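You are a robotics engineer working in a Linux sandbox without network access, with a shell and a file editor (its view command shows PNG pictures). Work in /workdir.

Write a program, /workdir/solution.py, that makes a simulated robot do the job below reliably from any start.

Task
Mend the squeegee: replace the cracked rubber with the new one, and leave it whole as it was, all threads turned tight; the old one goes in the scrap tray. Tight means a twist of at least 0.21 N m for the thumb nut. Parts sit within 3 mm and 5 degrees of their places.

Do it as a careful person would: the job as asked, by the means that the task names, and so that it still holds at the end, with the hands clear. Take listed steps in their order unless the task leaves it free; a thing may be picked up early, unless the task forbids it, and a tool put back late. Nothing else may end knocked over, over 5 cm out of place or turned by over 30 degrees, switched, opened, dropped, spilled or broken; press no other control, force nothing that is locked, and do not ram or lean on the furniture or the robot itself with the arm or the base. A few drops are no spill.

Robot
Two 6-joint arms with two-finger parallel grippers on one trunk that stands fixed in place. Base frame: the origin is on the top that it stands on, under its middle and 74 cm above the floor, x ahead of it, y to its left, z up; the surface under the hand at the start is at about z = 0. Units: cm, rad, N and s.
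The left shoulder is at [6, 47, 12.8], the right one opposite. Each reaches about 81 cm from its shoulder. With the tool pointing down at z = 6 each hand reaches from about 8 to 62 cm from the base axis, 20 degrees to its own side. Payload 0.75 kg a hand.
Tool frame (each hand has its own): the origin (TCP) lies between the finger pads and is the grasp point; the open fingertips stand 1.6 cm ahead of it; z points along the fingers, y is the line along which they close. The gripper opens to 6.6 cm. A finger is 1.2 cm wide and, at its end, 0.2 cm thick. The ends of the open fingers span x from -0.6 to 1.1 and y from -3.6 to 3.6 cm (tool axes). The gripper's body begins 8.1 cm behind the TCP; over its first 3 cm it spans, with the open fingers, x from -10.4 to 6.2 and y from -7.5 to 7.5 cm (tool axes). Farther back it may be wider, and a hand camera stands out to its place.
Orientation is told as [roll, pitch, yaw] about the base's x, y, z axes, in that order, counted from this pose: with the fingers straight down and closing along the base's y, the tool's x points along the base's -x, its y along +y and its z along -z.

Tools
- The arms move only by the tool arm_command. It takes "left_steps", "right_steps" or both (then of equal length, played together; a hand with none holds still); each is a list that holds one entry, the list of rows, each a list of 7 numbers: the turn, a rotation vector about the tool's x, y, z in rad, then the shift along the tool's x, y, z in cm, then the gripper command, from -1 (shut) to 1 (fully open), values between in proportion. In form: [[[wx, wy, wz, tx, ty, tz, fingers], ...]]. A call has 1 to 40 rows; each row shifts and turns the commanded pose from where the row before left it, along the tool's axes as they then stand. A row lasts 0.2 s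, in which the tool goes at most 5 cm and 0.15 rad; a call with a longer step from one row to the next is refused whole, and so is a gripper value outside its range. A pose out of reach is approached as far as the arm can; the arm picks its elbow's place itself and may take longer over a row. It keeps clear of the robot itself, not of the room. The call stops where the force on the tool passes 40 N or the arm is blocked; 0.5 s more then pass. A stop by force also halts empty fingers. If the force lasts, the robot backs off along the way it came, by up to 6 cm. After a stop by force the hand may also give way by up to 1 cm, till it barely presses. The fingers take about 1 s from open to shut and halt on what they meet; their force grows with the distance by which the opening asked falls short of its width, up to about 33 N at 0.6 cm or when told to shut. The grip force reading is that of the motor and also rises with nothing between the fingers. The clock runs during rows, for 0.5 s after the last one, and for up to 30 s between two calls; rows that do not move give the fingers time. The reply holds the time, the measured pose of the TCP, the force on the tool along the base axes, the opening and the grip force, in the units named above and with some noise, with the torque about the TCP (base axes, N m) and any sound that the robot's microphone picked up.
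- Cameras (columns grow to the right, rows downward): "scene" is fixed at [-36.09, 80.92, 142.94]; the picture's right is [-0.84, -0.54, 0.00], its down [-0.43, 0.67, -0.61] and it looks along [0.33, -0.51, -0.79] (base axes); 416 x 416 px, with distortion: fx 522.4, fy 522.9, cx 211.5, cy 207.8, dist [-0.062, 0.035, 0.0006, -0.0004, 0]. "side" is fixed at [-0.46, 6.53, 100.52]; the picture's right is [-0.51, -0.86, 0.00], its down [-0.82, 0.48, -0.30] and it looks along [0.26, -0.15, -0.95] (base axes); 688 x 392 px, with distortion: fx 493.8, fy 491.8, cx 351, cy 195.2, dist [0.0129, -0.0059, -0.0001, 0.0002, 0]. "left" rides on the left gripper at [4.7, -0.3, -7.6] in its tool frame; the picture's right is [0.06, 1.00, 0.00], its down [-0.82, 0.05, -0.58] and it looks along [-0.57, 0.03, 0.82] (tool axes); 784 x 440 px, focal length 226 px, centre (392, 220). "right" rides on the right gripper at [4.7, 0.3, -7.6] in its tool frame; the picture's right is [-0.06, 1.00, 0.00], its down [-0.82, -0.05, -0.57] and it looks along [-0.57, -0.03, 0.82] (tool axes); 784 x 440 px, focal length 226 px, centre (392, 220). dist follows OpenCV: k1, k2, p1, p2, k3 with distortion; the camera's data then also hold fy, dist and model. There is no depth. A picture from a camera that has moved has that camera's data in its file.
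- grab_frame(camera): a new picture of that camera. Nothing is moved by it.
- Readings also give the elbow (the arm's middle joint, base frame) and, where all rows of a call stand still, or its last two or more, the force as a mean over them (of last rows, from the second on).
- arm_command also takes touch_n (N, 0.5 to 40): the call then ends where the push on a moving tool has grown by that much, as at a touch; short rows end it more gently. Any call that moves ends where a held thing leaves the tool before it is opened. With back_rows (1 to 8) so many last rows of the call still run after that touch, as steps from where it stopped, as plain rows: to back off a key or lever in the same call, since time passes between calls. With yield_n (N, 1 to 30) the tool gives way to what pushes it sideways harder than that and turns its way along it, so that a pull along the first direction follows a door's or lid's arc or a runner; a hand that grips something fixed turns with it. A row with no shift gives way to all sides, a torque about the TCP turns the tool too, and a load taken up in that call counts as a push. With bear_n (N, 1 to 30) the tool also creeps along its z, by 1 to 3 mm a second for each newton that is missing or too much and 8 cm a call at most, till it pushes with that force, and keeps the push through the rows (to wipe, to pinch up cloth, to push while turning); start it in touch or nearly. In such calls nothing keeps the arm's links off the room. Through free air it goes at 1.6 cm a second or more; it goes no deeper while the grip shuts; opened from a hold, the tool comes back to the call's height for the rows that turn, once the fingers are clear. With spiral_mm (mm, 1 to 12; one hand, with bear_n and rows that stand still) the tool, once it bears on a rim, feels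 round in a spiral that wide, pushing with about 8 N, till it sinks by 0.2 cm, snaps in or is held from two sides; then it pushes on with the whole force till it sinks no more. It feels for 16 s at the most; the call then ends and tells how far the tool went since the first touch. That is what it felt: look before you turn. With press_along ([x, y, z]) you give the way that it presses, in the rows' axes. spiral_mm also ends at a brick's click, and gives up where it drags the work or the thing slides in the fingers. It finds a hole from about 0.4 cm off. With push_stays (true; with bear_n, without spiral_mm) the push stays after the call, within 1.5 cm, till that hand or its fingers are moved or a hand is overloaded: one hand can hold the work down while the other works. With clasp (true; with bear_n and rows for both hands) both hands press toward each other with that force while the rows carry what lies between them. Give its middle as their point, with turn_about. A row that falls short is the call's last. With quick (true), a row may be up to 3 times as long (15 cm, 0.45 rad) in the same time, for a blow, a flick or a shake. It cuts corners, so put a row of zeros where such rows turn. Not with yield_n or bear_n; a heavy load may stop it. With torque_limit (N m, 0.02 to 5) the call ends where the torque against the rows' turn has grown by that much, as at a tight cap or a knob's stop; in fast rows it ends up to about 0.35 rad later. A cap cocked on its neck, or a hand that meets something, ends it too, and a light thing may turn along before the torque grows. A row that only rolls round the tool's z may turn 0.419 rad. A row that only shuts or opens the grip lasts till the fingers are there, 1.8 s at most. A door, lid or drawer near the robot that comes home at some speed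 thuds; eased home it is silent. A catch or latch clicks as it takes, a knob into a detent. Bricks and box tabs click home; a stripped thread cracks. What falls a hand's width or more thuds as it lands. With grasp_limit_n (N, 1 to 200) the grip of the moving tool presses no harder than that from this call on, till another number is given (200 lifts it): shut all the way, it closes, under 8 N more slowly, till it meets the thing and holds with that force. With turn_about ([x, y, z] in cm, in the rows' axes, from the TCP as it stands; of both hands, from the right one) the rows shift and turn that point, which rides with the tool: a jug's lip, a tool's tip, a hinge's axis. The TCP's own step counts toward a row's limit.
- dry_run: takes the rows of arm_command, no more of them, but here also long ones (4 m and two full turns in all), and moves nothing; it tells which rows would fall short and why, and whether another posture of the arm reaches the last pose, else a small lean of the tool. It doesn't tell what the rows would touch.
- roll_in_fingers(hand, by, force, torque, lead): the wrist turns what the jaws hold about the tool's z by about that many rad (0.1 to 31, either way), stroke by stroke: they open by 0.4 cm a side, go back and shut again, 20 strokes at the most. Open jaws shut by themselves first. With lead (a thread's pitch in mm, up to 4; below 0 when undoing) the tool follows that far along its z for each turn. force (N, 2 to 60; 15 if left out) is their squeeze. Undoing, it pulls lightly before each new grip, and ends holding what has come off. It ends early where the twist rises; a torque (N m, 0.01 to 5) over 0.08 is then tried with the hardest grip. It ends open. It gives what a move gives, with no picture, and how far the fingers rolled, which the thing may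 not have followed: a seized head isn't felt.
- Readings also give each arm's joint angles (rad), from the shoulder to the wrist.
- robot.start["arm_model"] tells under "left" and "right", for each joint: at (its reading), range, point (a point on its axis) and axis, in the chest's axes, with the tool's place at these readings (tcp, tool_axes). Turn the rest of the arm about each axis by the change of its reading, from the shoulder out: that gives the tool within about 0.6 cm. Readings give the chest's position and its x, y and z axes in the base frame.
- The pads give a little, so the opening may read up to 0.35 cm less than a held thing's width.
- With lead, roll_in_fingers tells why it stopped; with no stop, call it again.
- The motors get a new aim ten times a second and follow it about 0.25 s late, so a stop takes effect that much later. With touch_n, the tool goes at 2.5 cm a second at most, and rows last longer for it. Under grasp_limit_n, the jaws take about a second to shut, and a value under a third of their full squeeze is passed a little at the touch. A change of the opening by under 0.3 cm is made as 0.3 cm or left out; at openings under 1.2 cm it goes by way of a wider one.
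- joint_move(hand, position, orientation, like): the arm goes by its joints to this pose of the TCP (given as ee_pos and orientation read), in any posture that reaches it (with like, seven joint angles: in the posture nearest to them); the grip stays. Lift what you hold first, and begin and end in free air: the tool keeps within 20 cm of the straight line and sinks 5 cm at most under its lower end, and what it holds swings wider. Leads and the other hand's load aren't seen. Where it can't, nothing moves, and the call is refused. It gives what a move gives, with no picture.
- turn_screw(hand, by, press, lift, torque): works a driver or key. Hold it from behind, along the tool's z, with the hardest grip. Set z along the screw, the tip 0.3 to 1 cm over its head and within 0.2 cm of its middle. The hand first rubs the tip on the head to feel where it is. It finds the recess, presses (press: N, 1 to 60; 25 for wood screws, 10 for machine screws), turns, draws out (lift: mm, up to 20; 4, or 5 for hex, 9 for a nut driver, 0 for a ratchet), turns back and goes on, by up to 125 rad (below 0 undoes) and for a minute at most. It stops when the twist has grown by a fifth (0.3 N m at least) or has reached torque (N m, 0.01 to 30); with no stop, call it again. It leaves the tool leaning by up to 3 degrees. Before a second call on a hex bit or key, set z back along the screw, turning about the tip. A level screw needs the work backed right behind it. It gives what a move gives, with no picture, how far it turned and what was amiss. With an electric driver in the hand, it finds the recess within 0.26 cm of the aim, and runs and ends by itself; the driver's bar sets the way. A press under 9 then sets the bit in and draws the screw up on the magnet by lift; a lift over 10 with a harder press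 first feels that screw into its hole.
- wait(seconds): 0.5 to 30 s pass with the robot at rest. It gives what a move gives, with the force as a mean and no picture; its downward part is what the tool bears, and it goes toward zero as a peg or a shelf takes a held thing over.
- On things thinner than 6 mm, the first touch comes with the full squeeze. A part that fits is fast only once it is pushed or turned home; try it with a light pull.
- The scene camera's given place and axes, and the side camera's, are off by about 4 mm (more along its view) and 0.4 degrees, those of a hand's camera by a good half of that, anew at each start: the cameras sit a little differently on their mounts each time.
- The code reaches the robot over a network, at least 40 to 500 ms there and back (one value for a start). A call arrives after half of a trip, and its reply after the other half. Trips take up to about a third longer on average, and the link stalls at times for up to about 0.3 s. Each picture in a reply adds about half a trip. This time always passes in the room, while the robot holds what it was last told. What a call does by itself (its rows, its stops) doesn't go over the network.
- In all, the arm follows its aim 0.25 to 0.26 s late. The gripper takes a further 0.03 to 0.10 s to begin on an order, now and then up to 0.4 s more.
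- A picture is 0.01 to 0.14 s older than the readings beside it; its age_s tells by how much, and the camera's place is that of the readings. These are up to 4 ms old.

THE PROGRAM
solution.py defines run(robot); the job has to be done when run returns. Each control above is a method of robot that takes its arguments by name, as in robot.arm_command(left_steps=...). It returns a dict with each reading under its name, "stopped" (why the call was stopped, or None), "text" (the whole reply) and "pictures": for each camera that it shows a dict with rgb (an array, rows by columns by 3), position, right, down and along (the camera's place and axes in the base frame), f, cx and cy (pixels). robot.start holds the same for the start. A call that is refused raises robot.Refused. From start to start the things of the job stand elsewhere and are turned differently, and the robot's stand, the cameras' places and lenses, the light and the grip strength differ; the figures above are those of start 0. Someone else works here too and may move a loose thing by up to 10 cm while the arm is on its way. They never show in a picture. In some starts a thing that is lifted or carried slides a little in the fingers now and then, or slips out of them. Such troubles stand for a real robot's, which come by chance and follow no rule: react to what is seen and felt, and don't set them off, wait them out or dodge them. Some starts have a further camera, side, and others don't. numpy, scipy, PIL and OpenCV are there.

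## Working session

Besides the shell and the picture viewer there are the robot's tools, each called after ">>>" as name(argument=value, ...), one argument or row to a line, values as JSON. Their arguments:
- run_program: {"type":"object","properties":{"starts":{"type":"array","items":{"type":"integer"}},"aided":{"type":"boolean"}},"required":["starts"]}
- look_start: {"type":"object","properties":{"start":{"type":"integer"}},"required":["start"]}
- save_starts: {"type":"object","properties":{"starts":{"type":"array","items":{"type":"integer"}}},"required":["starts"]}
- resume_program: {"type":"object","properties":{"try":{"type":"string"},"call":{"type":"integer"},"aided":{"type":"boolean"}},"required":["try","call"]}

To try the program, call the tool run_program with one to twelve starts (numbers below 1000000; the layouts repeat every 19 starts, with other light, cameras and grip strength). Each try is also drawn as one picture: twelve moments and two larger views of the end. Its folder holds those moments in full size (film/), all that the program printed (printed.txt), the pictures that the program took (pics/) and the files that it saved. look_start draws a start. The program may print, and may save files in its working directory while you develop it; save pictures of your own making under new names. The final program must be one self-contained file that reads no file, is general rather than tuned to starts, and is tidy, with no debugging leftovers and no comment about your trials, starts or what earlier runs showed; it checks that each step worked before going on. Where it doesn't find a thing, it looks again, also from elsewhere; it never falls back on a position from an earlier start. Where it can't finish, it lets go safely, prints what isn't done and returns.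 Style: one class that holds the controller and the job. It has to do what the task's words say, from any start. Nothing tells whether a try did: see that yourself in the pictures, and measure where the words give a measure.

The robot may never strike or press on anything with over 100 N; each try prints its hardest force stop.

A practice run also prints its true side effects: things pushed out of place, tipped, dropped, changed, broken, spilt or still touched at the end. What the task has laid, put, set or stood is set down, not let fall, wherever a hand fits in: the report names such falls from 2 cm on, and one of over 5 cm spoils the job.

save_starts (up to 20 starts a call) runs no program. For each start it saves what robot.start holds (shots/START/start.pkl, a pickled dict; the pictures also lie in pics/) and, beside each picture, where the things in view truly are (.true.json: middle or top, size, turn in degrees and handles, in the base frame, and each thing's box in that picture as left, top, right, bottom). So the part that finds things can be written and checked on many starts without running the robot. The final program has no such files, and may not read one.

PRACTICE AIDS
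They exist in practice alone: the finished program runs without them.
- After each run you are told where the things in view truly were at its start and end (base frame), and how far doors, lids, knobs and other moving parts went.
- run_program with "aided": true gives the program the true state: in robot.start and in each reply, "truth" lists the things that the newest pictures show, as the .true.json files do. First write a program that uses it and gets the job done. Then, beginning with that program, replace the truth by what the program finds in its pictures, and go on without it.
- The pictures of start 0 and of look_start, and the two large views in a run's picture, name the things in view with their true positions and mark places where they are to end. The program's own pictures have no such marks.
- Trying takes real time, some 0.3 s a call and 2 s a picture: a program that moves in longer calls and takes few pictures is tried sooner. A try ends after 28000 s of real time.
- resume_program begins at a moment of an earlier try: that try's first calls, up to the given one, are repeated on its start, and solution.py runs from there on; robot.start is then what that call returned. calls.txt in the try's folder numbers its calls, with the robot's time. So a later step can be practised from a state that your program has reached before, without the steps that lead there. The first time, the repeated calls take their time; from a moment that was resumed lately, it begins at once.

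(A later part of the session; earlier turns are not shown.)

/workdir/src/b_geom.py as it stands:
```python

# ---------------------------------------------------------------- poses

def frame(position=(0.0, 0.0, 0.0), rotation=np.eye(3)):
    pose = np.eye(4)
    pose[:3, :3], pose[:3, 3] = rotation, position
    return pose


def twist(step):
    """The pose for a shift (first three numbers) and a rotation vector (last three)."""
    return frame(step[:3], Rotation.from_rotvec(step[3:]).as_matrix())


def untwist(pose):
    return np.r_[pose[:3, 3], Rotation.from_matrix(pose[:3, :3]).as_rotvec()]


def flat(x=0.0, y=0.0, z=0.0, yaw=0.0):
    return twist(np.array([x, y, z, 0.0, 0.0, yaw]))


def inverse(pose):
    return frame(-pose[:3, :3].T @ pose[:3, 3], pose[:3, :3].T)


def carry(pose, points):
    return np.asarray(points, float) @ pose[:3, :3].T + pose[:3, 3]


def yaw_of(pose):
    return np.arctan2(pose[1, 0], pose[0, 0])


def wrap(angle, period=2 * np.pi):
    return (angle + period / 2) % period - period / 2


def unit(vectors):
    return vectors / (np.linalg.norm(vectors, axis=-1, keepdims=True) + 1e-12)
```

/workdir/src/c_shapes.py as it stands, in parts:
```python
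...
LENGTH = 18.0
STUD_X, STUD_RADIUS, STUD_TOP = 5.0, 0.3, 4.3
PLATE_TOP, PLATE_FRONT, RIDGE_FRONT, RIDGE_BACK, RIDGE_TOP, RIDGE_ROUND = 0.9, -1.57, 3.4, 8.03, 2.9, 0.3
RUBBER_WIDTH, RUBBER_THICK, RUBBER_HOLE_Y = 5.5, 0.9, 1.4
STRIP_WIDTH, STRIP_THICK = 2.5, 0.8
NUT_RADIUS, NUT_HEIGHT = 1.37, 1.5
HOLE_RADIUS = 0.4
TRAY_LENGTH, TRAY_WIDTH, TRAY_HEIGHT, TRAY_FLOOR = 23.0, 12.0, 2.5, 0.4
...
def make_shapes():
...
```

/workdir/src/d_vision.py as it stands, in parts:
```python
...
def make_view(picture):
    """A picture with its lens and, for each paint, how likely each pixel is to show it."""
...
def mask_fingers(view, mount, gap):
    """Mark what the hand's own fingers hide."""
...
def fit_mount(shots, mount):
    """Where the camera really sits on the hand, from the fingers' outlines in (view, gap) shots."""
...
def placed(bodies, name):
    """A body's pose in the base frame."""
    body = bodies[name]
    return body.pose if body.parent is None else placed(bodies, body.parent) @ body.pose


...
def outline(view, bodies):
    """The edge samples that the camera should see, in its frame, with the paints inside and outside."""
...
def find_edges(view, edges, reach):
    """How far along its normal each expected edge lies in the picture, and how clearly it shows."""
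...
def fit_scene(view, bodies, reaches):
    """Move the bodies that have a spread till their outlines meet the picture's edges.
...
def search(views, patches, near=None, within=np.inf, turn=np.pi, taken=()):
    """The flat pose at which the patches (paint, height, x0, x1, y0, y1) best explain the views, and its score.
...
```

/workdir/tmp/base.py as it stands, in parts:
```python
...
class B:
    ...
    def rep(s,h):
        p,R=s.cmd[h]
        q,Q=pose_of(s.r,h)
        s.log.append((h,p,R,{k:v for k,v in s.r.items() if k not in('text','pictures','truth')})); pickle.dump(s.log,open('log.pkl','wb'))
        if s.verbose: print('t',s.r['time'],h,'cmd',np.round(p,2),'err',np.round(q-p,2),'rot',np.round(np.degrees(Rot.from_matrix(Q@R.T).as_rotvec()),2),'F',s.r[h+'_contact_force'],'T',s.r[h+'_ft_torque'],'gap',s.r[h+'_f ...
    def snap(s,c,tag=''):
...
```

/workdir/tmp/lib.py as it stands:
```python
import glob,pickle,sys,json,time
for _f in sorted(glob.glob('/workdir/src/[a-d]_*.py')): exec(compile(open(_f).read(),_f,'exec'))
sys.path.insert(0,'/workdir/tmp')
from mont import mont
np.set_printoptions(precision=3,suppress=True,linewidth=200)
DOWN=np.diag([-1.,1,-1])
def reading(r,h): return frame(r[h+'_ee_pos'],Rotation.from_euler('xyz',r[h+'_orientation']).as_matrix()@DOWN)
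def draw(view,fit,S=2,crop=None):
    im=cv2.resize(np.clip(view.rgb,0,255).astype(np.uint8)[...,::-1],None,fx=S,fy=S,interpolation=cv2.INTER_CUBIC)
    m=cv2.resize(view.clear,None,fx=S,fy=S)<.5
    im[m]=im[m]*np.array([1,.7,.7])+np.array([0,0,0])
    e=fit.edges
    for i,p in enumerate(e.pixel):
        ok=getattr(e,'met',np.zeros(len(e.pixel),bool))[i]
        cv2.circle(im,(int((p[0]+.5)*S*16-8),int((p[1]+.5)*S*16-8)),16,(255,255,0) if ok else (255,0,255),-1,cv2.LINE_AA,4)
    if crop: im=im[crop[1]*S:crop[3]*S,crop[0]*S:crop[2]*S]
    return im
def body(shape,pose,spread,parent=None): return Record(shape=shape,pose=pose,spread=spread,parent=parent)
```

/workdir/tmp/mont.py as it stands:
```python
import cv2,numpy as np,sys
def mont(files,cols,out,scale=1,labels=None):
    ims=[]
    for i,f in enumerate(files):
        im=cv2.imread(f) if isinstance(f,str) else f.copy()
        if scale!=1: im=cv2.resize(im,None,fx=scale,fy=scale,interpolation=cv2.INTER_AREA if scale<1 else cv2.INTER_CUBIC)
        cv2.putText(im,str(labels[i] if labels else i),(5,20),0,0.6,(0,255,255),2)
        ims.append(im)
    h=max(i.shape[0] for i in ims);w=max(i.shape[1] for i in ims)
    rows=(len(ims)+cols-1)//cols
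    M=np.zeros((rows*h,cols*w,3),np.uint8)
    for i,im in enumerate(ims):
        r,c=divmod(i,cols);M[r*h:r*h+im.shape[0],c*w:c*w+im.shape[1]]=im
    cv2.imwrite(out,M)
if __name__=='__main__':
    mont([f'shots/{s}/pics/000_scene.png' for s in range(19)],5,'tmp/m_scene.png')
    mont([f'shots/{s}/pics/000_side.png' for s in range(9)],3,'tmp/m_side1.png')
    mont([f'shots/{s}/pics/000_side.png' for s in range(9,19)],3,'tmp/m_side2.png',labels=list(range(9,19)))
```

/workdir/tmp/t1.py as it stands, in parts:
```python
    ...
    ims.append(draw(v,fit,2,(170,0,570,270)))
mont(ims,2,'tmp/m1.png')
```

```bash
cd /workdir; cat >> src/b_geom.py <<'E'

# ---------------------------------------------------------------- the arm's chain

JOINTS = [0, 1, 3, 4, 5, 6]
POINTING_DOWN = np.diag([-1.0, 1.0, -1.0])


def make_chain(model, chest):
    return Record(at=np.array(model["at"])[JOINTS], range=np.array(model["range"])[JOINTS],
                  points=carry(chest, model["point"])[JOINTS],
                  axes=unit(np.array(model["axis"])[JOINTS] @ chest[:3, :3].T),
                  tool=chest @ frame(model["tcp"], Rotation.from_matrix(np.array(model["tool_axes"]).T).as_matrix()))


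def forward(chain, angles):
    """The tool's pose at these joint angles, and how each joint shifts and turns it along its own axes."""
    pose, points, axes = np.eye(4), [], []
    turns = Rotation.from_rotvec(chain.axes * (angles - chain.at)[:, None]).as_matrix()
    for point, axis, turn in zip(chain.points, chain.axes, turns):
        points.append(carry(pose, point))
        axes.append(pose[:3, :3] @ axis)
        pose = pose @ frame(point - turn @ point, turn)
    pose = pose @ chain.tool
    return pose, np.c_[np.cross(axes, pose[:3, 3] - points) @ pose[:3, :3], np.array(axes) @ pose[:3, :3]].T


def solve(chain, pose, angles):
    """Joint angles for a tool pose, starting from the given ones, and how far they fall short."""
    weight = np.array([1, 1, 1, 20, 20, 20.0])
    for _ in range(30):
        reached, slope = forward(chain, angles)
        miss, slope = untwist(inverse(reached) @ pose) * weight, slope * weight[:, None]
        if np.linalg.norm(miss) < 1e-3:
            break
        step = np.linalg.solve(slope.T @ slope + 0.5 * np.eye(6), slope.T @ miss)
        angles = angles + step / max(1.0, abs(step).max() / 0.4)
    return angles, np.linalg.norm(miss)

E
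cat > tmp/t2.py <<'E'
exec(open('/workdir/tmp/lib.py').read())
np.set_printoptions(precision=2)
for s in (0,):
    d=pickle.load(open(f'shots/{s}/start.pkl','rb')); h='right'
    ch=make_chain(d['arm_model'][h],frame(d['chest position']))
    log=pickle.load(open(f'runs/004_start{s}/log.pkl','rb'))
    for i,(hh,p,R,r) in enumerate(log):
        if hh!=h: continue
        if not(i<12 or 20<i<56 or 86<i<104 or i>117): continue
        q0=np.array(r[h+'_joint angles'])[JOINTS]; T=reading(r,h)
        q,e=solve(ch,T,q0); qc,e=solve(ch,frame(p,R),q)
        print(i,r['time'],p,'e',T[:3,3]-p,'lag mrad',np.round((q-qc)*1000,1),'q',np.round(q*1000).astype(int) if i>20 else np.round((q-q0)*1000,1))
E
python3 tmp/t2.py
```

```text
1 4.6 [25.7 -6.5 18. ] e [ 0.08 -0.52  0.1 ] lag mrad [ -6.5 -12.   14.7  -0.4   2.7  -2.5] q [-0.7  1.3 -1.3  0.2  1.3 -0.5]
2 6.2 [27.44 -7.63 11.58] e [ 0.25  0.12 -0.34] lag mrad [ -1.4  16.2 -13.3  -4.8   6.2   5.2] q [-1.9  2.3 -2.1 -0.6  3.2 -0.3]
3 8.9 [24.12 -8.87 10.96] e [ 0.15 -0.07  0.15] lag mrad [-1.5 -3.  -1.  -5.5  1.4 -1.1] q [-0.2  1.7 -3.1 -0.5  0.8 -1.2]
4 11.7 [25.22 -7.93 13.27] e [ 0.03 -0.07 -1.27] lag mrad [ 0.1 27.3  3.4 -3.3 -2.2  3.2] q [ 0.5  1.2 -1.6 -1.   0.7  1.2]
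5 14.2 [24.14 -4.62 11.17] e [ 0.07 -0.08  0.01] lag mrad [ 2.  -0.9  1.5 -9.7  0.4 -0.3] q [-0.9  1.1 -1.9  0.1  1.3  0.2]
6 16.9 [27.43 -9.38 13.25] e [ 0.09  0.2  -0.92] lag mrad [  2.4  32.2 -16.3  -4.8  12.   -4.2] q [ 0.1  0.7  0.   0.7 -0.1 -1.2]
7 18.6 [29.15 -7.44 13.07] e [-1.32 -1.81  0.09] lag mrad [  -2.3 -205.1  311.8   19.9 -306.3 -468.7] q [ 0.3  1.1 -2.3 -0.4  0.7  0.2]
8 20.1 [24.92 -7.3  11.61] e [ 2.94 -2.    1.59] lag mrad [ -123.5  -376.3   502.5   100.8  -631.2 -1093.7] q [ 0.7  1.7 -1.7 -1.7  0.7  0.7]
9 22.5 [25.21 -3.83 14.42] e [ 0.71 -4.56  1.86] lag mrad [ -192.3  -389.5   559.3   329.4  -509.7 -1229.7] q [ 0.8 -0.6 -1.2 -0.  -0.6 -0.3]
10 25.0 [28.35 -6.64 12.49] e [ 1.15 -0.24  2.67] lag mrad [ -130.7   -73.5    80.8   269.3   -69.7 -1186.3] q [-0.8  1.4 -1.3  0.1  2.  -0.4]
11 27.5 [28.3  -5.07 11.57] e [ 0.2  -0.53  2.11] lag mrad [ -185.9  -178.9   280.4   490.8  -293.3 -1314.6] q [-0.3  2.3 -2.3 -1.1  0.1  1.5]
21 54.9 [25.7 -6.5  9. ] e [ 1.67 -0.59  1.35] lag mrad [ -219.6  -136.    240.4   514.9  -274.4 -1424.2] q [ 898  242 1756  516  974   93]
22 56.4 [25.95 -6.5   9.  ] e [ 1.42 -0.6   1.36] lag mrad [ -214.2  -138.8   243.8   512.1  -273.4 -1415.8] q [ 899  243 1754  513  977   96]
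23 57.4 [26.2 -6.5  9. ] e [ 1.34 -0.37  1.72] lag mrad [ -209.6  -142.2   237.7   512.4  -271.8 -1409.8] q [ 898  243 1742  513  981   97]
24 58.4 [26.45 -6.5   9.  ] e [ 1.18 -0.18  2.09] lag mrad [ -204.   -147.    233.1   511.8  -268.8 -1403.7] q [ 899  242 1731  513  986   98]
25 59.5 [26.7 -6.5  9. ] e [1.05 0.03 2.45] lag mrad [ -198.4  -151.1   227.7   510.7  -266.8 -1393.4] q [ 900  241 1720  511  990  104]
26 60.5 [26.95 -6.5   9.  ] e [0.96 0.22 2.83] lag mrad [ -194.6  -154.6   221.2   511.1  -262.7 -1387. ] q [ 899  242 1708  512  996  105]
27 61.6 [27.2 -6.5  9. ] e [0.83 0.38 2.96] lag mrad [ -189.3  -154.7   217.4   508.9  -261.5 -1379. ] q [ 899  245 1698  510 1000  108]
28 62.6 [27.45 -6.5   9.  ] e [0.75 0.6  3.01] lag mrad [ -184.4  -150.6   210.    507.1  -259.  -1370.9] q [ 899  253 1685  508 1004  112]
29 63.7 [27.7 -6.5  9. ] e [0.63 0.8  3.04] lag mrad [ -179.   -147.5   204.9   505.7  -257.8 -1363. ] q [ 900  260 1673  506 1008  115]
30 64.7 [27.45 -6.5   9.  ] e [0.9  0.8  3.03] lag mrad [ -184.2  -143.2   198.3   505.8  -255.4 -1368.2] q [ 899  261 1673  507 1008  114]
31 65.8 [27.2 -6.5  9. ] e [1.03 0.6  2.69] lag mrad [ -189.2  -138.8   201.9   505.1  -255.3 -1373.8] q [ 899  261 1682  506 1006  114]
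32 66.8 [26.95 -6.5   9.  ] e [1.22 0.42 2.41] lag mrad [ -194.7  -136.    206.1   504.8  -258.9 -1381.9] q [ 898  260 1693  506 1000  110]
33 67.8 [26.7 -6.5  9. ] e [1.29 0.21 2.03] lag mrad [ -199.6  -132.4   213.2   507.2  -261.4 -1390.2] q [ 898  260 1706  508  995  107]
34 68.8 [26.45 -6.5   9.  ] e [ 1.35 -0.03  1.64] lag mrad [ -204.3  -128.4   219.3   507.4  -261.7 -1395.8] q [ 899  260 1718  508  993  106]
35 69.8 [26.2 -6.5  9. ] e [ 1.46 -0.21  1.43] lag mrad [ -209.8  -128.7   227.3   511.8  -267.6 -1406.3] q [ 898  257 1731  513  985  101]
36 70.9 [25.95 -6.5   9.  ] e [ 1.59 -0.36  1.37] lag mrad [ -214.8  -129.8   230.8   513.4  -268.9 -1414.9] q [ 898  252 1740  514  981   97]
37 71.9 [25.7 -6.5  9. ] e [ 1.73 -0.54  1.3 ] lag mrad [ -220.3  -131.8   236.    515.   -271.6 -1422.6] q [ 897  246 1751  516  977   94]
38 72.9 [25.45 -6.5   9.  ] e [ 1.82 -0.71  1.25] lag mrad [ -224.9  -134.6   241.5   516.6  -273.9 -1430. ] q [ 898  240 1762  517  972   92]
39 74.0 [25.2 -6.5  9. ] e [ 1.91 -0.93  1.24] lag mrad [ -230.1  -139.3   248.5   518.1  -276.  -1439.2] q [ 898  232 1775  519  968   88]
40 75.0 [24.95 -6.5   9.  ] e [ 1.98 -1.17  1.15] lag mrad [ -235.5  -143.3   257.2   520.4  -279.3 -1447.2] q [ 897  224 1789  521  963   85]
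41 76.0 [24.7 -6.5  9. ] e [ 2.08 -1.32  1.11] lag mrad [ -239.6  -146.6   263.1   521.7  -283.5 -1454.9] q [ 898  218 1800  522  957   82]
42 77.1 [24.45 -6.5   9.  ] e [ 2.18 -1.54  1.06] lag mrad [ -245.5  -149.4   268.7   523.6  -283.4 -1462.8] q [ 898  212 1811  524  955   79]
43 78.1 [24.2 -6.5  9. ] e [ 2.31 -1.69  1.01] lag mrad [ -250.8  -150.9   272.2   525.1  -284.5 -1471.4] q [ 897  207 1819  526  952   76]
44 79.2 [23.95 -6.5   9.  ] e [ 2.41 -1.82  0.98] lag mrad [ -254.9  -153.4   276.6   526.4  -287.2 -1480.6] q [ 898  201 1829  527  948   72]
45 80.3 [23.7 -6.5  9. ] e [ 2.48 -2.12  0.96] lag mrad [ -261.   -160.8   287.6   528.3  -291.  -1489.5] q [ 898  191 1845  529  942   68]
46 81.3 [23.95 -6.5   9.  ] e [ 2.22 -2.12  0.96] lag mrad [ -255.6  -164.2   292.9   528.3  -292.9 -1484.2] q [ 898  190 1845  529  942   68]
47 82.3 [24.2 -6.5  9. ] e [ 2.09 -1.94  1.2 ] lag mrad [ -250.   -168.2   291.5   528.6  -295.6 -1478.2] q [ 898  190 1839  529  941   69]
48 83.3 [24.45 -6.5   9.  ] e [ 1.99 -1.7   1.58] lag mrad [ -245.   -170.9   283.2   528.4  -290.6 -1468.8] q [ 898  190 1825  529  948   73]
49 84.4 [24.7 -6.5  9. ] e [ 1.87 -1.54  1.89] lag mrad [ -239.7  -174.5   278.1   525.5  -287.4 -1460.6] q [ 898  190 1815  526  953   76]
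50 85.5 [24.95 -6.5   9.  ] e [ 1.77 -1.31  2.24] lag mrad [ -234.   -177.    270.1   523.1  -283.6 -1450.9] q [ 899  191 1802  524  959   81]
51 86.5 [25.2 -6.5  9. ] e [ 1.67 -1.08  2.41] lag mrad [ -228.8  -175.5   263.1   522.7  -281.  -1443.4] q [ 899  196 1789  523  963   83]
52 87.5 [25.45 -6.5   9.  ] e [ 1.59 -0.91  2.4 ] lag mrad [ -224.4  -171.9   258.8   521.7  -280.9 -1436.4] q [ 898  203 1780  522  965   85]
53 88.6 [25.7 -6.5  9. ] e [ 1.52 -0.7   2.46] lag mrad [ -219.6  -167.8   251.4   519.9  -278.1 -1428.3] q [ 898  210 1767  521  970   89]
54 90.1 [25.7  -6.25  9.  ] e [ 1.42 -0.88  2.47] lag mrad [ -219.1  -174.9   262.2   519.2  -282.4 -1424.8] q [ 901  210 1766  520  970   94]
55 91.2 [25.7 -6.   9. ] e [ 1.22 -1.01  2.47] lag mrad [ -215.1  -182.    272.7   515.7  -286.9 -1418.3] q [ 908  211 1765  516  970  103]
87 125.3 [25.7 -6.5  9.5] e [ 1.57 -0.83  1.35] lag mrad [ -223.4  -145.6   254.9   518.2  -280.1 -1428.1] q [ 894  227 1761  519  983   89]
88 126.4 [25.7  -6.5   9.75] e [ 1.6  -0.92  1.11] lag mrad [ -225.7  -142.3   257.6   517.3  -280.8 -1426.9] q [ 892  228 1759  518  989   90]
89 127.4 [25.7 -6.5 10. ] e [ 1.61 -1.05  0.91] lag mrad [ -227.4  -142.2   263.4   514.9  -284.1 -1425.6] q [ 890  226 1760  516  993   91]
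90 128.5 [25.7  -6.5  10.25] e [ 1.61 -1.18  0.89] lag mrad [ -229.5  -145.8   268.7   513.3  -285.6 -1424.2] q [ 888  220 1760  514  999   93]
91 129.5 [25.7 -6.5 10.5] e [ 1.7  -1.32  0.8 ] lag mrad [ -233.1  -145.5   270.1   509.9  -283.5 -1421.9] q [ 885  218 1757  511 1008   95]
92 130.6 [25.7  -6.5  10.75] e [ 1.71 -1.4   0.79] lag mrad [ -234.6  -146.4   270.6   506.9  -280.7 -1417.1] q [ 883  214 1752  508 1019  100]
93 131.6 [25.7 -6.5 11. ] e [ 1.76 -1.53  0.75] lag mrad [ -237.6  -148.9   274.9   505.6  -281.9 -1416.8] q [ 880  210 1751  506 1025  100]
94 132.7 [25.7  -6.5  10.75] e [ 1.81 -1.54  1.08] lag mrad [ -239.3  -152.5   269.6   507.4  -274.4 -1419.5] q [ 879  208 1751  508 1025   97]
95 133.7 [25.7 -6.5 10.5] e [ 1.87 -1.43  1.39] lag mrad [ -237.8  -155.8   264.4   507.1  -273.9 -1419. ] q [ 880  207 1751  508 1018   98]
96 134.8 [25.7  -6.5  10.25] e [ 1.98 -1.26  1.67] lag mrad [ -236.   -157.7   258.3   506.6  -276.2 -1418.3] q [ 882  208 1750  507 1008   99]
97 135.9 [25.7 -6.5 10. ] e [ 1.96 -1.17  1.92] lag mrad [ -234.2  -160.9   255.5   508.6  -275.4 -1420.6] q [ 884  207 1752  509 1002   96]
98 137.0 [25.7  -6.5   9.75] e [ 1.89 -1.02  2.2 ] lag mrad [ -230.9  -163.2   250.1   510.   -272.1 -1419.7] q [ 887  207 1751  511  998   97]
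99 138.1 [25.7 -6.5  9.5] e [ 1.86 -0.89  2.44] lag mrad [ -228.2  -167.1   249.1   513.1  -275.4 -1423.8] q [ 890  206 1755  514  987   93]
100 139.1 [25.7  -6.5   9.25] e [ 1.82 -0.76  2.69] lag mrad [ -225.6  -169.4   244.9   515.   -273.7 -1424.6] q [ 892  206 1756  516  982   92]
101 140.2 [25.7 -6.5  9. ] e [ 1.72 -0.69  2.89] lag mrad [ -222.6  -171.7   241.6   515.3  -269.3 -1425.1] q [ 895  206 1757  516  979   92]
102 141.2 [25.7  -6.5   8.75] e [ 1.72 -0.52  2.9 ] lag mrad [ -219.4  -168.8   237.9   516.4  -271.8 -1424.6] q [ 898  212 1758  517  969   92]
103 142.3 [25.7 -6.5  8.5] e [ 1.65 -0.42  2.96] lag mrad [ -216.5  -168.1   235.3   517.7  -270.6 -1425. ] q [ 901  216 1760  519  963   92]
118 159.4 [25.7 -6.5  9. ] e [ 1.46 -0.65  1.14] lag mrad [ -218.1  -136.1   248.8   520.5  -278.  -1429.4] q [ 900  242 1764  521  970   87]
119 161.4 [25.7 -6.5  9. ] e [ 1.49 -0.63  1.23] lag mrad [ -218.4  -136.3   245.8   519.5  -275.1 -1427.7] q [ 899  242 1761  520  973   89]
120 163.2 [25.7 -6.5  9. ] e [ 1.51 -0.63  1.28] lag mrad [ -218.   -137.5   245.5   517.5  -275.6 -1426.6] q [ 900  241 1761  518  973   90]
121 165.1 [25.7 -6.5  9. ] e [ 1.53 -0.64  1.31] lag mrad [ -219.1  -138.9   247.1   519.9  -277.3 -1429.9] q [ 899  239 1762  521  971   87]
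122 166.9 [25.7 -6.5  9. ] e [ 1.54 -0.64  1.35] lag mrad [ -219.3  -139.2   246.1   519.5  -276.1 -1429.4] q [ 899  239 1761  520  972   87]
123 168.7 [25.7 -6.5  9. ] e [ 1.55 -0.65  1.39] lag mrad [ -219.3  -140.8   247.    519.1  -277.2 -1429.8] q [ 898  237 1762  520  971   87]
124 170.6 [25.7 -6.5  9. ] e [ 1.56 -0.65  1.43] lag mrad [ -219.5  -141.1   246.1   518.7  -276.  -1429.2] q [ 898  237 1761  519  972   88]
125 172.4 [25.7 -6.5  9. ] e [ 1.55 -0.62  1.47] lag mrad [ -218.9  -141.2   244.7   518.1  -275.1 -1427.7] q [ 899  237 1760  519  973   89]
126 174.3 [25.7 -6.5  9. ] e [ 1.55 -0.62  1.5 ] lag mrad [ -218.5  -142.5   245.6   517.8  -276.7 -1428. ] q [ 899  236 1761  519  972   89]
127 176.1 [25.7 -6.5  9. ] e [ 1.57 -0.64  1.54] lag mrad [ -219.2  -143.2   245.1   517.5  -275.3 -1428. ] q [ 899  235 1760  518  973   89]
```

```bash
cd /workdir; cat > tmp/t2.py <<'E'
exec(open('/workdir/tmp/lib.py').read())
np.set_printoptions(precision=2)
for s in (0,12):
    d=pickle.load(open(f'shots/{s}/start.pkl','rb')); h='right'
    ch=make_chain(d['arm_model'][h],frame(d['chest position']))
    log=pickle.load(open(f'runs/004_start{s}/log.pkl','rb'))
    # re-anchor: unknown rigid offset in the tool frame; use the offset at the mean
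    L=[];TA=[];Q=[]
    rows=log[21:]
    offs=np.mean([untwist(reading(r,h)@inverse(frame(p,R))) for hh,p,R,r in rows],0)
    O=twist(offs)
    for i,(hh,p,R,r) in enumerate(rows):
        q0=np.array(r[h+'_joint angles'])[JOINTS]; T=reading(r,h)
        q,e=solve(ch,T,q0); qc,e=solve(ch,O@frame(p,R),q)
        _,J=forward(ch,q)
        w=np.r_[T[:3,:3].T@r[h+'_contact_force']/100,T[:3,:3].T@r[h+'_ft_torque']]
        L.append((q-qc)*1000); TA.append(J.T@w); Q.append(q*1000)
    L,TA,Q=map(np.array,(L,TA,Q))
    for j in range(6):
        a,b=np.polyfit(L[:,j],TA[:,j],1); print(s,j,'kp',round(a*1000,1),'res Nm',np.std(TA[:,j]-a*L[:,j]-b).round(3),'tau range',TA[:,j].min().round(2),TA[:,j].max().round(2),'lag range',L[:,j].min().round(1),L[:,j].max().round(1))
    if s==12:
        for i in list(range(0,34))+list(range(64,98)): print(i,'dq',np.round(Q[i]-Q[i-1],1),'lag',np.round(L[i],1),'tau',TA[i])
E
python3 tmp/t2.py
```

```text
0 0 kp 97.0 res Nm 0.54 tau range -1.52 1.33 lag range -4.4 4.7
0 1 kp 56.5 res Nm 0.801 tau range -1.9 2.56 lag range -18.9 21.5
0 2 kp 311.1 res Nm 0.766 tau range -3.08 3.48 lag range -11.3 9.7
0 3 kp -44.5 res Nm 0.178 tau range -0.48 0.39 lag range -5.3 5.0
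0 4 kp -136.2 res Nm 0.894 tau range -2.1 1.94 lag range -5.8 7.0
0 5 kp -6.3 res Nm 0.028 tau range -0.08 0.08 lag range -5.9 6.6
12 0 kp 63.6 res Nm 0.546 tau range -1.53 1.01 lag range -6.1 6.6
12 1 kp 48.0 res Nm 1.122 tau range -2.16 3.17 lag range -18.9 24.2
12 2 kp 284.8 res Nm 1.041 tau range -4.15 4.22 lag range -15.2 12.3
12 3 kp -79.1 res Nm 0.205 tau range -0.62 0.52 lag range -5.3 4.8
12 4 kp -168.9 res Nm 0.937 tau range -2.46 2.2 lag range -7.1 8.7
12 5 kp -1.4 res Nm 0.026 tau range -0.06 0.07 lag range -6.6 7.4
0 dq [ -4.5  10.4 -12.8  -1.9   8.1   1.3] lag [-2.7 18.5 -7.8 -0.2  4.8 -2.2] tau [-1.53  0.09 -3.57  0.1  -2.29 -0.  ]
1 dq [ 0.5 -0.5  0.3 -0.  -0.   0.5] lag [-2.4 10.9  3.7  0.6  1.1 -3.8] tau [-0.22  1.4   0.32 -0.22 -0.32 -0.04]
2 dq [-0.1  0.8 -7.3 -0.   0.3  2.4] lag [-2.6  4.6  7.6  1.4 -2.3 -3.5] tau [ 0.06  1.29  2.44 -0.45  0.92 -0.01]
3 dq [  0.4  -0.6 -10.5   0.1   4.4   3.5] lag [-2.4 -3.   8.4  2.4 -1.5 -2.1] tau [ 0.25  1.43  3.17 -0.47  1.23  0.03]
4 dq [ -0.2   0.  -10.5  -1.    4.6   0. ] lag [ -2.7 -10.2   9.3   2.3  -0.8  -4.2] tau [ 0.45  1.36  3.69 -0.48  1.61  0.06]
5 dq [  1.    1.8 -12.   -0.3   0.7   2.7] lag [ -1.9 -15.5   8.8   2.9  -3.9  -3.7] tau [ 0.53  1.08  3.85 -0.55  1.89 -0.02]
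6 dq [-0.1  3.8 -8.  -0.7  4.4  3.1] lag [ -2.2 -18.9  12.3   3.1  -3.4  -2.8] tau [ 0.46  0.81  3.88 -0.55  2.05 -0.01]
7 dq [ -0.1   9.2 -12.5  -1.6   4.1   2.3] lag [ -2.4 -16.9  11.4   2.4  -3.2  -2.7] tau [ 0.61  1.08  4.04 -0.49  2.06  0.03]
8 dq [ -0.2   6.6 -10.8   0.3   3.7   1.3] lag [ -2.8 -17.5  12.2   3.5  -3.5  -3.6] tau [ 1.01  0.69  3.96 -0.3   2.2   0.05]
9 dq [-0.1 -0.9  1.1  0.8 -2.2 -1.3] lag [ -2.7 -11.2   1.7   3.4  -1.7  -2.7] tau [-0.04 -0.35  0.7  -0.07  0.58  0.03]
10 dq [ 1.2  0.2  2.1 -1.2  0.5  2. ] lag [-1.3 -3.8 -7.7  1.3  2.7  1.5] tau [-0.75 -0.78 -2.2   0.2  -1.07  0.01]
11 dq [-0.1  0.7  9.6 -0.7 -0.5 -0.2] lag [-1.2  4.  -9.6 -0.2  6.1  3.4] tau [-1.05 -0.91 -2.83  0.21 -1.32  0.02]
12 dq [-1.  -0.   9.3  2.  -2.3 -0.8] lag [ -2.1  11.2 -11.7   0.9   7.7   4.8] tau [-1.08 -0.46 -3.09  0.22 -1.69  0.03]
13 dq [ 0.8 -1.4 12.6 -1.5 -6.3 -3.5] lag [ -1.1  16.9 -10.5  -1.5   5.2   3.4] tau [-1.2  -0.31 -3.62  0.19 -2.13 -0.02]
14 dq [-0.4  0.2  6.6  0.3 -0.2 -0.8] lag [ -1.4  24.2 -15.2  -2.1   8.7   4.7] tau [-1.42 -0.15 -3.9   0.14 -2.41  0.02]
15 dq [ 0.5 -7.5 15.1 -0.6 -6.8 -2.2] lag [ -0.8  23.9 -11.3  -3.6   5.6   4.7] tau [-0.74 -0.02 -3.76  0.35 -2.32 -0.01]
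16 dq [-0.7 -8.8 11.4  2.4 -3.5 -5.3] lag [ -1.3  22.2 -11.1  -2.1   5.7   1.4] tau [-1.29  0.14 -3.5   0.08 -2.25 -0.02]
17 dq [ 0.8 -5.8 10.4 -0.2 -5.   0.9] lag [ -0.4  23.5 -11.8  -3.1   4.3   4.4] tau [-0.86  0.3  -3.35  0.21 -2.16 -0.03]
18 dq [-0.2 -6.8 11.   0.9 -2.9 -4. ] lag [ -0.4  23.7 -11.9  -3.1   4.9   2.5] tau [-1.24  0.06 -3.59  0.09 -2.24 -0.03]
19 dq [-0.5 -8.4 12.8  1.  -3.8 -2.5] lag [ -0.7  22.3 -10.1  -3.    4.6   2. ] tau [-1.03 -0.2  -4.15  0.32 -2.46 -0.02]
20 dq [-0.3 -8.2 12.5  0.9 -3.8 -2.3] lag [-0.8 21.2 -8.5 -2.9  4.2  1.7] tau [-0.97 -0.3  -3.7   0.3  -2.14  0.01]
21 dq [-0.3 -7.5  9.5  1.5 -2.6  0.1] lag [-0.9 20.7 -9.9 -2.2  5.   3.9] tau [-0.87  0.01 -3.58  0.25 -2.15 -0.04]
22 dq [ 0.  -7.7 12.   1.  -3.1 -3.9] lag [-0.8 20.  -8.7 -2.1  5.3  1.9] tau [-1.03 -0.12 -3.68  0.23 -2.17 -0.02]
23 dq [ 0.3 -6.7 11.8  0.2 -4.8  1.4] lag [-0.3 20.3 -7.7 -2.8  3.8  5.3] tau [-0.82 -0.03 -3.79  0.3  -2.26 -0.04]
24 dq [-1.1 -8.3  8.6  1.  -0.5 -2.9] lag [-1.2 19.  -9.8 -2.6  6.6  4.4] tau [-0.94  0.12 -3.63  0.23 -2.25 -0.04]
25 dq [ 0.2 -0.6  1.6  0.2 -1.  -0.3] lag [-1.2 11.4  2.5 -1.6  2.3  2.2] tau [-0.44  1.   -0.23 -0.21 -0.63 -0.  ]
26 dq [ 1.5  0.7 -3.6 -1.   0.2  2.2] lag [ 0.2  5.1  9.7 -1.7 -0.8  2.4] tau [ 0.33  1.83  2.67 -0.48  0.76 -0.02]
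27 dq [-0.1 -1.  -9.7  0.5  0.7 -2. ] lag [-0.1 -2.9 10.8 -0.3 -3.4 -1.6] tau [ 0.57  1.45  2.97 -0.44  1.06 -0.02]
28 dq [  0.4  -0.6 -10.3  -0.4   2.    1.5] lag [  0.1 -10.5  11.3   0.1  -4.9  -2.1] tau [ 0.79  1.41  3.64 -0.42  1.53  0.02]
29 dq [ -0.1   1.4 -12.7   0.8   3.7   0.1] lag [ -0.2 -16.1   9.5   1.8  -4.7  -4. ] tau [ 0.86  0.82  3.92 -0.43  2.01 -0.02]
30 dq [  0.3   7.2 -12.2  -1.    4.5   4.9] lag [ -0.1 -16.    8.3   1.7  -3.6  -1.1] tau [ 0.83  1.11  4.22 -0.48  2.05 -0.01]
31 dq [  0.1   7.5 -10.1  -0.6   2.4   1.3] lag [ -0.2 -15.6   9.3   2.   -4.8  -1.9] tau [ 0.83  0.7   3.82 -0.37  2.    0.03]
32 dq [  0.3   8.  -13.2  -0.    4.8   1.3] lag [  0.  -14.6   7.2   2.8  -3.6  -2.6] tau [ 0.42  1.05  3.9  -0.57  1.86  0.01]
33 dq [ 1.9  0.5 -2.1 -1.4  1.4  4.3] lag [ -4.  -12.4   6.    2.2  -2.4  -5.1] tau [ 0.59  0.72  3.6  -0.42  1.98  0.03]
64 dq [ 6.2 -0.7  0.5 -2.2 -1.   7.2] lag [-3.7 -0.4  1.4  0.8 -0.7 -2.6] tau [-0.17  0.97  1.97 -0.41  0.68 -0.  ]
65 dq [-0.3  0.5 -0.9  0.8  6.2 -1.3] lag [-1.6  3.8  3.6  3.  -1.6 -4.8] tau [ 0.34  1.82  2.96 -0.46  0.9   0.  ]
66 dq [ 1.   0.4 -3.5 -2.2  7.2  2.8] lag [ 1.8  7.8  3.3  2.2 -1.5 -3. ] tau [ 0.55  1.37  2.31 -0.2   0.71  0.04]
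67 dq [-1.1 -0.2 -1.  -0.8  5.2 -0.9] lag [ 3.1 11.2  5.5  2.7 -3.5 -4.9] tau [ 0.51  2.22  2.84 -0.32  0.64  0.04]
68 dq [-4.1 -1.1 -1.2  0.2  6.5  0.4] lag [ 1.4 13.6  7.6  4.3 -4.1 -5.5] tau [ 0.4   2.39  2.65 -0.39  0.42  0.  ]
69 dq [-0.1 -0.1 -2.2 -2.3  5.   0.7] lag [ 3.7 17.   8.9  3.2 -6.2 -5.7] tau [ 0.51  2.35  2.25 -0.24  0.2   0.02]
70 dq [-4.   0.  -2.7  0.3  7.8  1. ] lag [ 2.1 20.5  9.5  4.8 -5.6 -5.6] tau [ 0.01  2.58  2.08 -0.48 -0.08 -0.02]
71 dq [-0.5 -1.7 -5.  -3.5  7.4  1.7] lag [ 4.1 22.2  8.   2.6 -5.5 -4.8] tau [ 0.2   3.17  2.37 -0.41 -0.1   0.03]
72 dq [-3.8 -4.6 -3.5 -1.2  9.9  2.6] lag [ 2.6 20.9  8.1  2.6 -2.8 -3. ] tau [ 0.42  2.62  1.94 -0.26 -0.14 -0.01]
73 dq [-0.7 -2.4 -0.1  1.4  0.4 -1. ] lag [-0.5 15.2  4.4  2.8  4.8 -3.2] tau [-0.18  1.79  1.23 -0.34  0.1  -0.01]
74 dq [-0.4 -0.8 -0.1 -1.  -4.3  0.4] lag [-3.3 11.   0.8  0.5  7.7 -1.9] tau [ 0.05  1.09  0.15 -0.04 -0.18 -0.01]
75 dq [-0.   0.  -0.8  0.7 -7.2 -2.1] lag [-5.7  7.6 -3.5 -0.1  7.6 -3.2] tau [-0.89  0.22 -1.68 -0.09 -1.03 -0.02]
76 dq [ 4.3 -1.1  1.6 -0.3 -9.9  1.8] lag [-3.8  3.  -5.2 -1.6  4.8 -0.5] tau [-0.73 -0.4  -1.98 -0.   -0.94 -0.02]
77 dq [ 2.7  0.9 -0.6  1.3 -6.3 -0.1] lag [-3.5  0.4 -9.1 -1.6  5.7  0.3] tau [-0.65 -1.15 -2.51  0.23 -0.95  0.  ]
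78 dq [ 3.7 -0.9  4.4 -0.1 -7.9 -0.4] lag [-2.2 -4.1 -7.9 -3.   4.9  0.9] tau [-0.75 -1.09 -2.34  0.09 -0.85 -0.05]
79 dq [ 2.4 -0.3  2.   2.1 -5.   0.8] lag [-2.2 -8.  -9.2 -2.3  7.1  2.6] tau [-0.14 -1.24 -2.28  0.31 -0.71 -0.06]
80 dq [ 1.1  1.   2.1  0.1 -6.4 -0.4] lag [ -3.4 -10.7 -10.1  -3.6   7.7   3.2] tau [-0.47 -1.86 -2.37  0.21 -0.53 -0.04]
81 dq [  3.5  -0.2   4.1   0.8 -10.4   1.3] lag [ -2.3 -14.6  -9.1  -4.2   4.4   5.5] tau [-0.29 -2.05 -2.22  0.33 -0.31  0.03]
82 dq [ 3.1  3.6 -0.3  0.6 -3.3 -0.5] lag [ -1.7 -14.9 -12.4  -5.    8.2   6. ] tau [-0.41 -2.16 -2.47  0.23 -0.42 -0.06]
83 dq [ 1.9  4.2  4.6  1.8 -8.7 -2.4] lag [ -2.1 -14.6 -10.7  -4.6   6.5   4.7] tau [-0.83 -2.05 -2.04  0.05 -0.22 -0.02]
84 dq [ 0.2  3.6  4.4  1.8 -7.3 -3.6] lag [ -4.3 -14.9  -9.1  -4.3   6.3   2.1] tau [-0.1  -1.74 -1.56  0.24 -0.01 -0.03]
85 dq [ 2.8  2.7  2.8  1.  -6.8  1.9] lag [ -3.9 -16.2  -9.1  -4.8   6.5   5.1] tau [-0.35 -1.61 -1.59  0.09 -0.1  -0.04]
86 dq [ 4.2  6.   1.9  1.8 -8.1 -1.8] lag [ -2.1 -14.2  -9.9  -4.6   5.4   4.3] tau [-0.23 -1.87 -1.5   0.17  0.06 -0.02]
87 dq [ 1.4  3.   2.2  1.1 -6.   0.6] lag [ -3.1 -15.2 -10.3  -5.1   6.3   6. ] tau [-0.86 -2.09 -2.05  0.06 -0.24 -0.01]
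88 dq [ 3.   3.7  2.7  1.4 -7.  -0.3] lag [ -2.5 -15.6 -10.1  -5.3   6.2   6.8] tau [-0.46 -1.54 -1.95  0.14 -0.42 -0.02]
89 dq [-0.3  1.1  1.   1.   0.8 -2.6] lag [ -0.4 -10.3  -6.6  -2.7   0.1   3.1] tau [ 0.07 -1.24 -1.61  0.29 -0.64 -0.01]
90 dq [-0.8 -0.1  0.4  1.8  3.3 -2.4] lag [ 1.2 -6.3 -3.6  0.7 -3.5 -0.4] tau [ 0.2  -0.35 -0.03  0.11 -0.07  0.02]
91 dq [ 0.1 -0.   0.4 -1.   6.7  2.3] lag [ 3.7 -2.3 -0.5  1.3 -3.8  0.8] tau [ 0.05 -0.17 -0.53  0.22 -0.5   0.07]
92 dq [-2.6 -0.6  0.5 -1.   7.8  0.9] lag [ 3.5  1.   2.7  1.8 -2.9  0.6] tau [ 0.25  0.74  0.35  0.06 -0.31  0.02]
93 dq [-2.9  0.1 -0.9 -1.5  7.5 -1.5] lag [ 3.   4.9  4.7  1.7 -2.5 -2. ] tau [ 0.12  1.33  1.61 -0.25  0.23  0.01]
94 dq [-2.6 -0.1 -0.3 -0.2  7.   0.1] lag [ 2.8  8.7  7.2  3.  -2.5 -2.9] tau [ 0.19  1.9   1.99 -0.29  0.22  0.03]
95 dq [-1.3 -0.8  0.3 -1.8  4.   1. ] lag [ 3.9 11.7 10.5  2.6 -5.6 -2.9] tau [ 0.08  2.31  2.22 -0.39  0.17  0.05]
96 dq [-1.3 -0.3 -1.9 -2.2  5.5  1.8] lag [ 5.  15.2 11.7  1.8 -7.1 -2.1] tau [-0.21  2.28  1.26 -0.35 -0.51  0.02]
97 dq [-1.6 -0.4 -1.9  1.6  1.4 -1.7] lag [ 3.4 14.8  9.8  3.4 -5.7 -3.8] tau [ 0.09  2.19  1.31 -0.25 -0.35  0.02]
```

```bash
cd /workdir; cat > tmp/t3.py <<'E'
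exec(open('/workdir/tmp/lib.py').read())
TRUE={0:flat(25.68,-6.43,0,np.radians(-111.8)),12:flat(32.93,-17.78,0,np.radians(-124.8))}
SQ=[('red',1.8,-9,9,-4.15,-1.25),('brown',2.2,-9,9,1.25,8.0)]
h='right'; V=[]
SH=make_shapes()
def bodies(tool,mount,true,oy=-1.4):
    return {'tool':body(None,tool,[1.5]*3+[.08]*3),'camera':body(None,mount,None,'tool'),'handle':body(SH['handle'],true,None),
       'old':body(SH['old'],flat(0,-RUBBER_HOLE_Y,.9),None,'handle'),'strip':body(SH['strip'],flat(0,0,1.8),None,'handle'),
       'nut0':body(SH['nut0'],flat(-5,0,NZ),None,'handle'),'nut1':body(SH['nut0'],flat(5,0,NZ),None,'handle')}
NZ=2.6
for s in (0,12):
    d=pickle.load(open(f'shots/{s}/start.pkl','rb'))
    v0=make_view(d['pictures'][h]); m0=inverse(reading(d,h))@v0.pose
    mount,q=fit_mount([(v0,d[h+'_finger_gap'])],m0)
    for f in sorted(glob.glob(f'runs/004_start{s}/snap*.pkl')):
        r=pickle.load(open(f,'rb'))
        v=make_view(r['pictures'][h]); read=v.pose@inverse(m0); v.pose=read@mount
        mask_fingers(v,mount,6.6)
        P,sc=search([v],SQ,TRUE[s],6,0.3)
        B=bodies(TRUE[s]@inverse(P)@read,mount,TRUE[s]); fit=fit_scene(v,B,(16,12,8,5,3,2,2))
        fr=sum(fit.met.values())/sum(fit.expected.values())
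        V.append(Record(s=s,v=v,read=read,mount=mount,tool=B['tool'].pose,fr=fr,r=r['reading'],f=f))
print([round(x.fr,2) for x in V])
names=['RIDGE_FRONT','RIDGE_BACK','RIDGE_TOP','RIDGE_ROUND','RUBBER_HOLE_Y','NUT_RADIUS','HOLE_RADIUS','NZ','STRIP_WIDTH','STUD_RADIUS','STUD_TOP','PLATE_TOP','RUBBER_WIDTH','LENGTH','STRIP_THICK']
def local(B,e):
    back=inverse(placed(B,'camera')); out=np.zeros((len(e.point),3))
    return out
for it in range(5):
    A=np.eye(len(names))/.3**2; b=np.zeros(len(names)); tot=0;cnt=0
    shapes=[]
    for n in names:
        globals()[n]+=1e-3; shapes.append((make_shapes(),RUBBER_HOLE_Y,NZ)); globals()[n]-=1e-3
    base=make_shapes()
    for x in V:
        SH=base; B=bodies(x.tool,x.mount,TRUE[x.s]); fit=fit_scene(x.v,B,(4,3,2,2)); x.tool=B['tool'].pose; x.fit=fit
        x.fr=sum(fit.met.values())/sum(fit.expected.values())
        if x.fr<.55: continue
        e=outline(x.v,B); sh,sc=find_edges(x.v,e,3)
        w=np.clip(sc*3-.2,0,1)/(1+(sh/1.2)**2)**2; tot+=np.sum(w*sh**2); cnt+=w.sum()
        def deriv(B2,eps):
            e2=outline(x.v,B2); dd=np.linalg.norm(e.pixel[:,None]-e2.pixel[None],axis=2)+5*(e.normal@e2.normal.T<.99); j=dd.argmin(1)
            return ((e2.pixel[j]-e.pixel)*e.normal).sum(1)/eps*(dd.min(1)<.1)
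        Jg=[]
        for SH,a,c in shapes:
            B2=bodies(x.tool,x.mount,TRUE[x.s]); B2['old'].pose=flat(0,-a,.9); B2['nut0'].pose=flat(-5,0,c); B2['nut1'].pose=flat(5,0,c); Jg.append(deriv(B2,1e-3))
        SH=base
        Jc=[deriv(bodies(x.tool@twist(np.eye(6)[k]*1e-4),x.mount,TRUE[x.s]),1e-4) for k in range(6)]
        Jg,Jc=np.array(Jg).T,np.array(Jc).T
        Pm=np.linalg.solve(Jc.T@(Jc*w[:,None]),(Jc*w[:,None]).T)
        Jr=Jg-Jc@(Pm@Jg); A+=Jr.T@(Jr*w[:,None]); b+=Jr.T@(w*sh)
    fixed=[names.index(n) for n in('LENGTH',)]
    for k in fixed: A[k,k]+=1e9
    st=np.linalg.solve(A,b)
    for n,dv in zip(names,st): globals()[n]+=dv
    print(np.sqrt(tot/cnt).round(3),{n:round(float(globals()[n]),3) for n in names})
print(np.sqrt(np.diag(np.linalg.inv(A)))); print([round(x.fr,2) for x in V])
pickle.dump([(x.s,x.read,x.tool,x.fr,x.r,x.f) for x in V],open('tmp/poses.pkl','wb'))
mont([draw(x.v,x.fit,2,(170,0,600,270)) for x in V[2:40:7]],2,'tmp/m1.png')
E
time python3 tmp/t3.py
```

```text
[0.68, 0.6, 0.59, 0.61, 0.79, 0.79, 0.79, 0.83, 0.73, 0.86, 0.82, 0.76, 0.73, 0.74, 0.73, 0.79, 0.73, 0.8, 0.83, 0.65, 0.69, 0.67, 0.62, 0.64, 0.69, 0.71, 0.67, 0.65, 0.77, 0.82, 0.82, 0.85, 0.82, 0.84, 0.8, 0.71, 0.7, 0.69, 0.71, 0.79, 0.62, 0.75, 0.62, 0.69, 0.69, 0.67, 0.62, 0.66]
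0.491 {'RIDGE_FRONT': 3.43, 'RIDGE_BACK': 8.057, 'RIDGE_TOP': 2.551, 'RIDGE_ROUND': 0.329, 'RUBBER_HOLE_Y': 1.39, 'NUT_RADIUS': 1.379, 'HOLE_RADIUS': 0.386, 'NZ': 2.611, 'STRIP_WIDTH': 2.51, 'STUD_RADIUS': 0.302, 'STUD_TOP': 4.333, 'PLATE_TOP': 0.927, 'RUBBER_WIDTH': 5.487, 'LENGTH': 18.0, 'STRIP_THICK': 0.807}
0.394 {'RIDGE_FRONT': 3.486, 'RIDGE_BACK': 8.068, 'RIDGE_TOP': 2.427, 'RIDGE_ROUND': 0.345, 'RUBBER_HOLE_Y': 1.386, 'NUT_RADIUS': 1.383, 'HOLE_RADIUS': 0.381, 'NZ': 2.614, 'STRIP_WIDTH': 2.52, 'STUD_RADIUS': 0.305, 'STUD_TOP': 4.348, 'PLATE_TOP': 0.927, 'RUBBER_WIDTH': 5.485, 'LENGTH': 18.0, 'STRIP_THICK': 0.81}
0.34 {'RIDGE_FRONT': 3.511, 'RIDGE_BACK': 8.062, 'RIDGE_TOP': 2.406, 'RIDGE_ROUND': 0.384, 'RUBBER_HOLE_Y': 1.387, 'NUT_RADIUS': 1.385, 'HOLE_RADIUS': 0.379, 'NZ': 2.607, 'STRIP_WIDTH': 2.524, 'STUD_RADIUS': 0.308, 'STUD_TOP': 4.344, 'PLATE_TOP': 0.912, 'RUBBER_WIDTH': 5.489, 'LENGTH': 18.0, 'STRIP_THICK': 0.803}
0.328 {'RIDGE_FRONT': 3.505, 'RIDGE_BACK': 8.057, 'RIDGE_TOP': 2.407, 'RIDGE_ROUND': 0.425, 'RUBBER_HOLE_Y': 1.39, 'NUT_RADIUS': 1.386, 'HOLE_RADIUS': 0.377, 'NZ': 2.599, 'STRIP_WIDTH': 2.526, 'STUD_RADIUS': 0.31, 'STUD_TOP': 4.335, 'PLATE_TOP': 0.895, 'RUBBER_WIDTH': 5.492, 'LENGTH': 18.0, 'STRIP_THICK': 0.796}
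0.325 {'RIDGE_FRONT': 3.498, 'RIDGE_BACK': 8.055, 'RIDGE_TOP': 2.408, 'RIDGE_ROUND': 0.449, 'RUBBER_HOLE_Y': 1.392, 'NUT_RADIUS': 1.386, 'HOLE_RADIUS': 0.375, 'NZ': 2.596, 'STRIP_WIDTH': 2.526, 'STUD_RADIUS': 0.31, 'STUD_TOP': 4.33, 'PLATE_TOP': 0.886, 'RUBBER_WIDTH': 5.493, 'LENGTH': 18.0, 'STRIP_THICK': 0.793}
[0.015 0.004 0.024 0.032 0.005 0.002 0.002 0.008 0.003 0.003 0.011 0.011 0.008 0.    0.008]
[0.89, 0.78, 0.83, 0.8, 0.85, 0.85, 0.85, 0.91, 0.81, 0.92, 0.89, 0.91, 0.89, 0.89, 0.81, 0.86, 0.76, 0.87, 0.89, 0.84, 0.86, 0.85, 0.84, 0.85, 0.89, 0.75, 0.8, 0.79, 0.89, 0.9, 0.89, 0.9, 0.88, 0.88, 0.89, 0.89, 0.89, 0.87, 0.81, 0.8, 0.6, 0.82, 0.69, 0.84, 0.87, 0.86, 0.86, 0.84]
real	0m45.430s
user	0m44.926s
sys	0m0.660s
```

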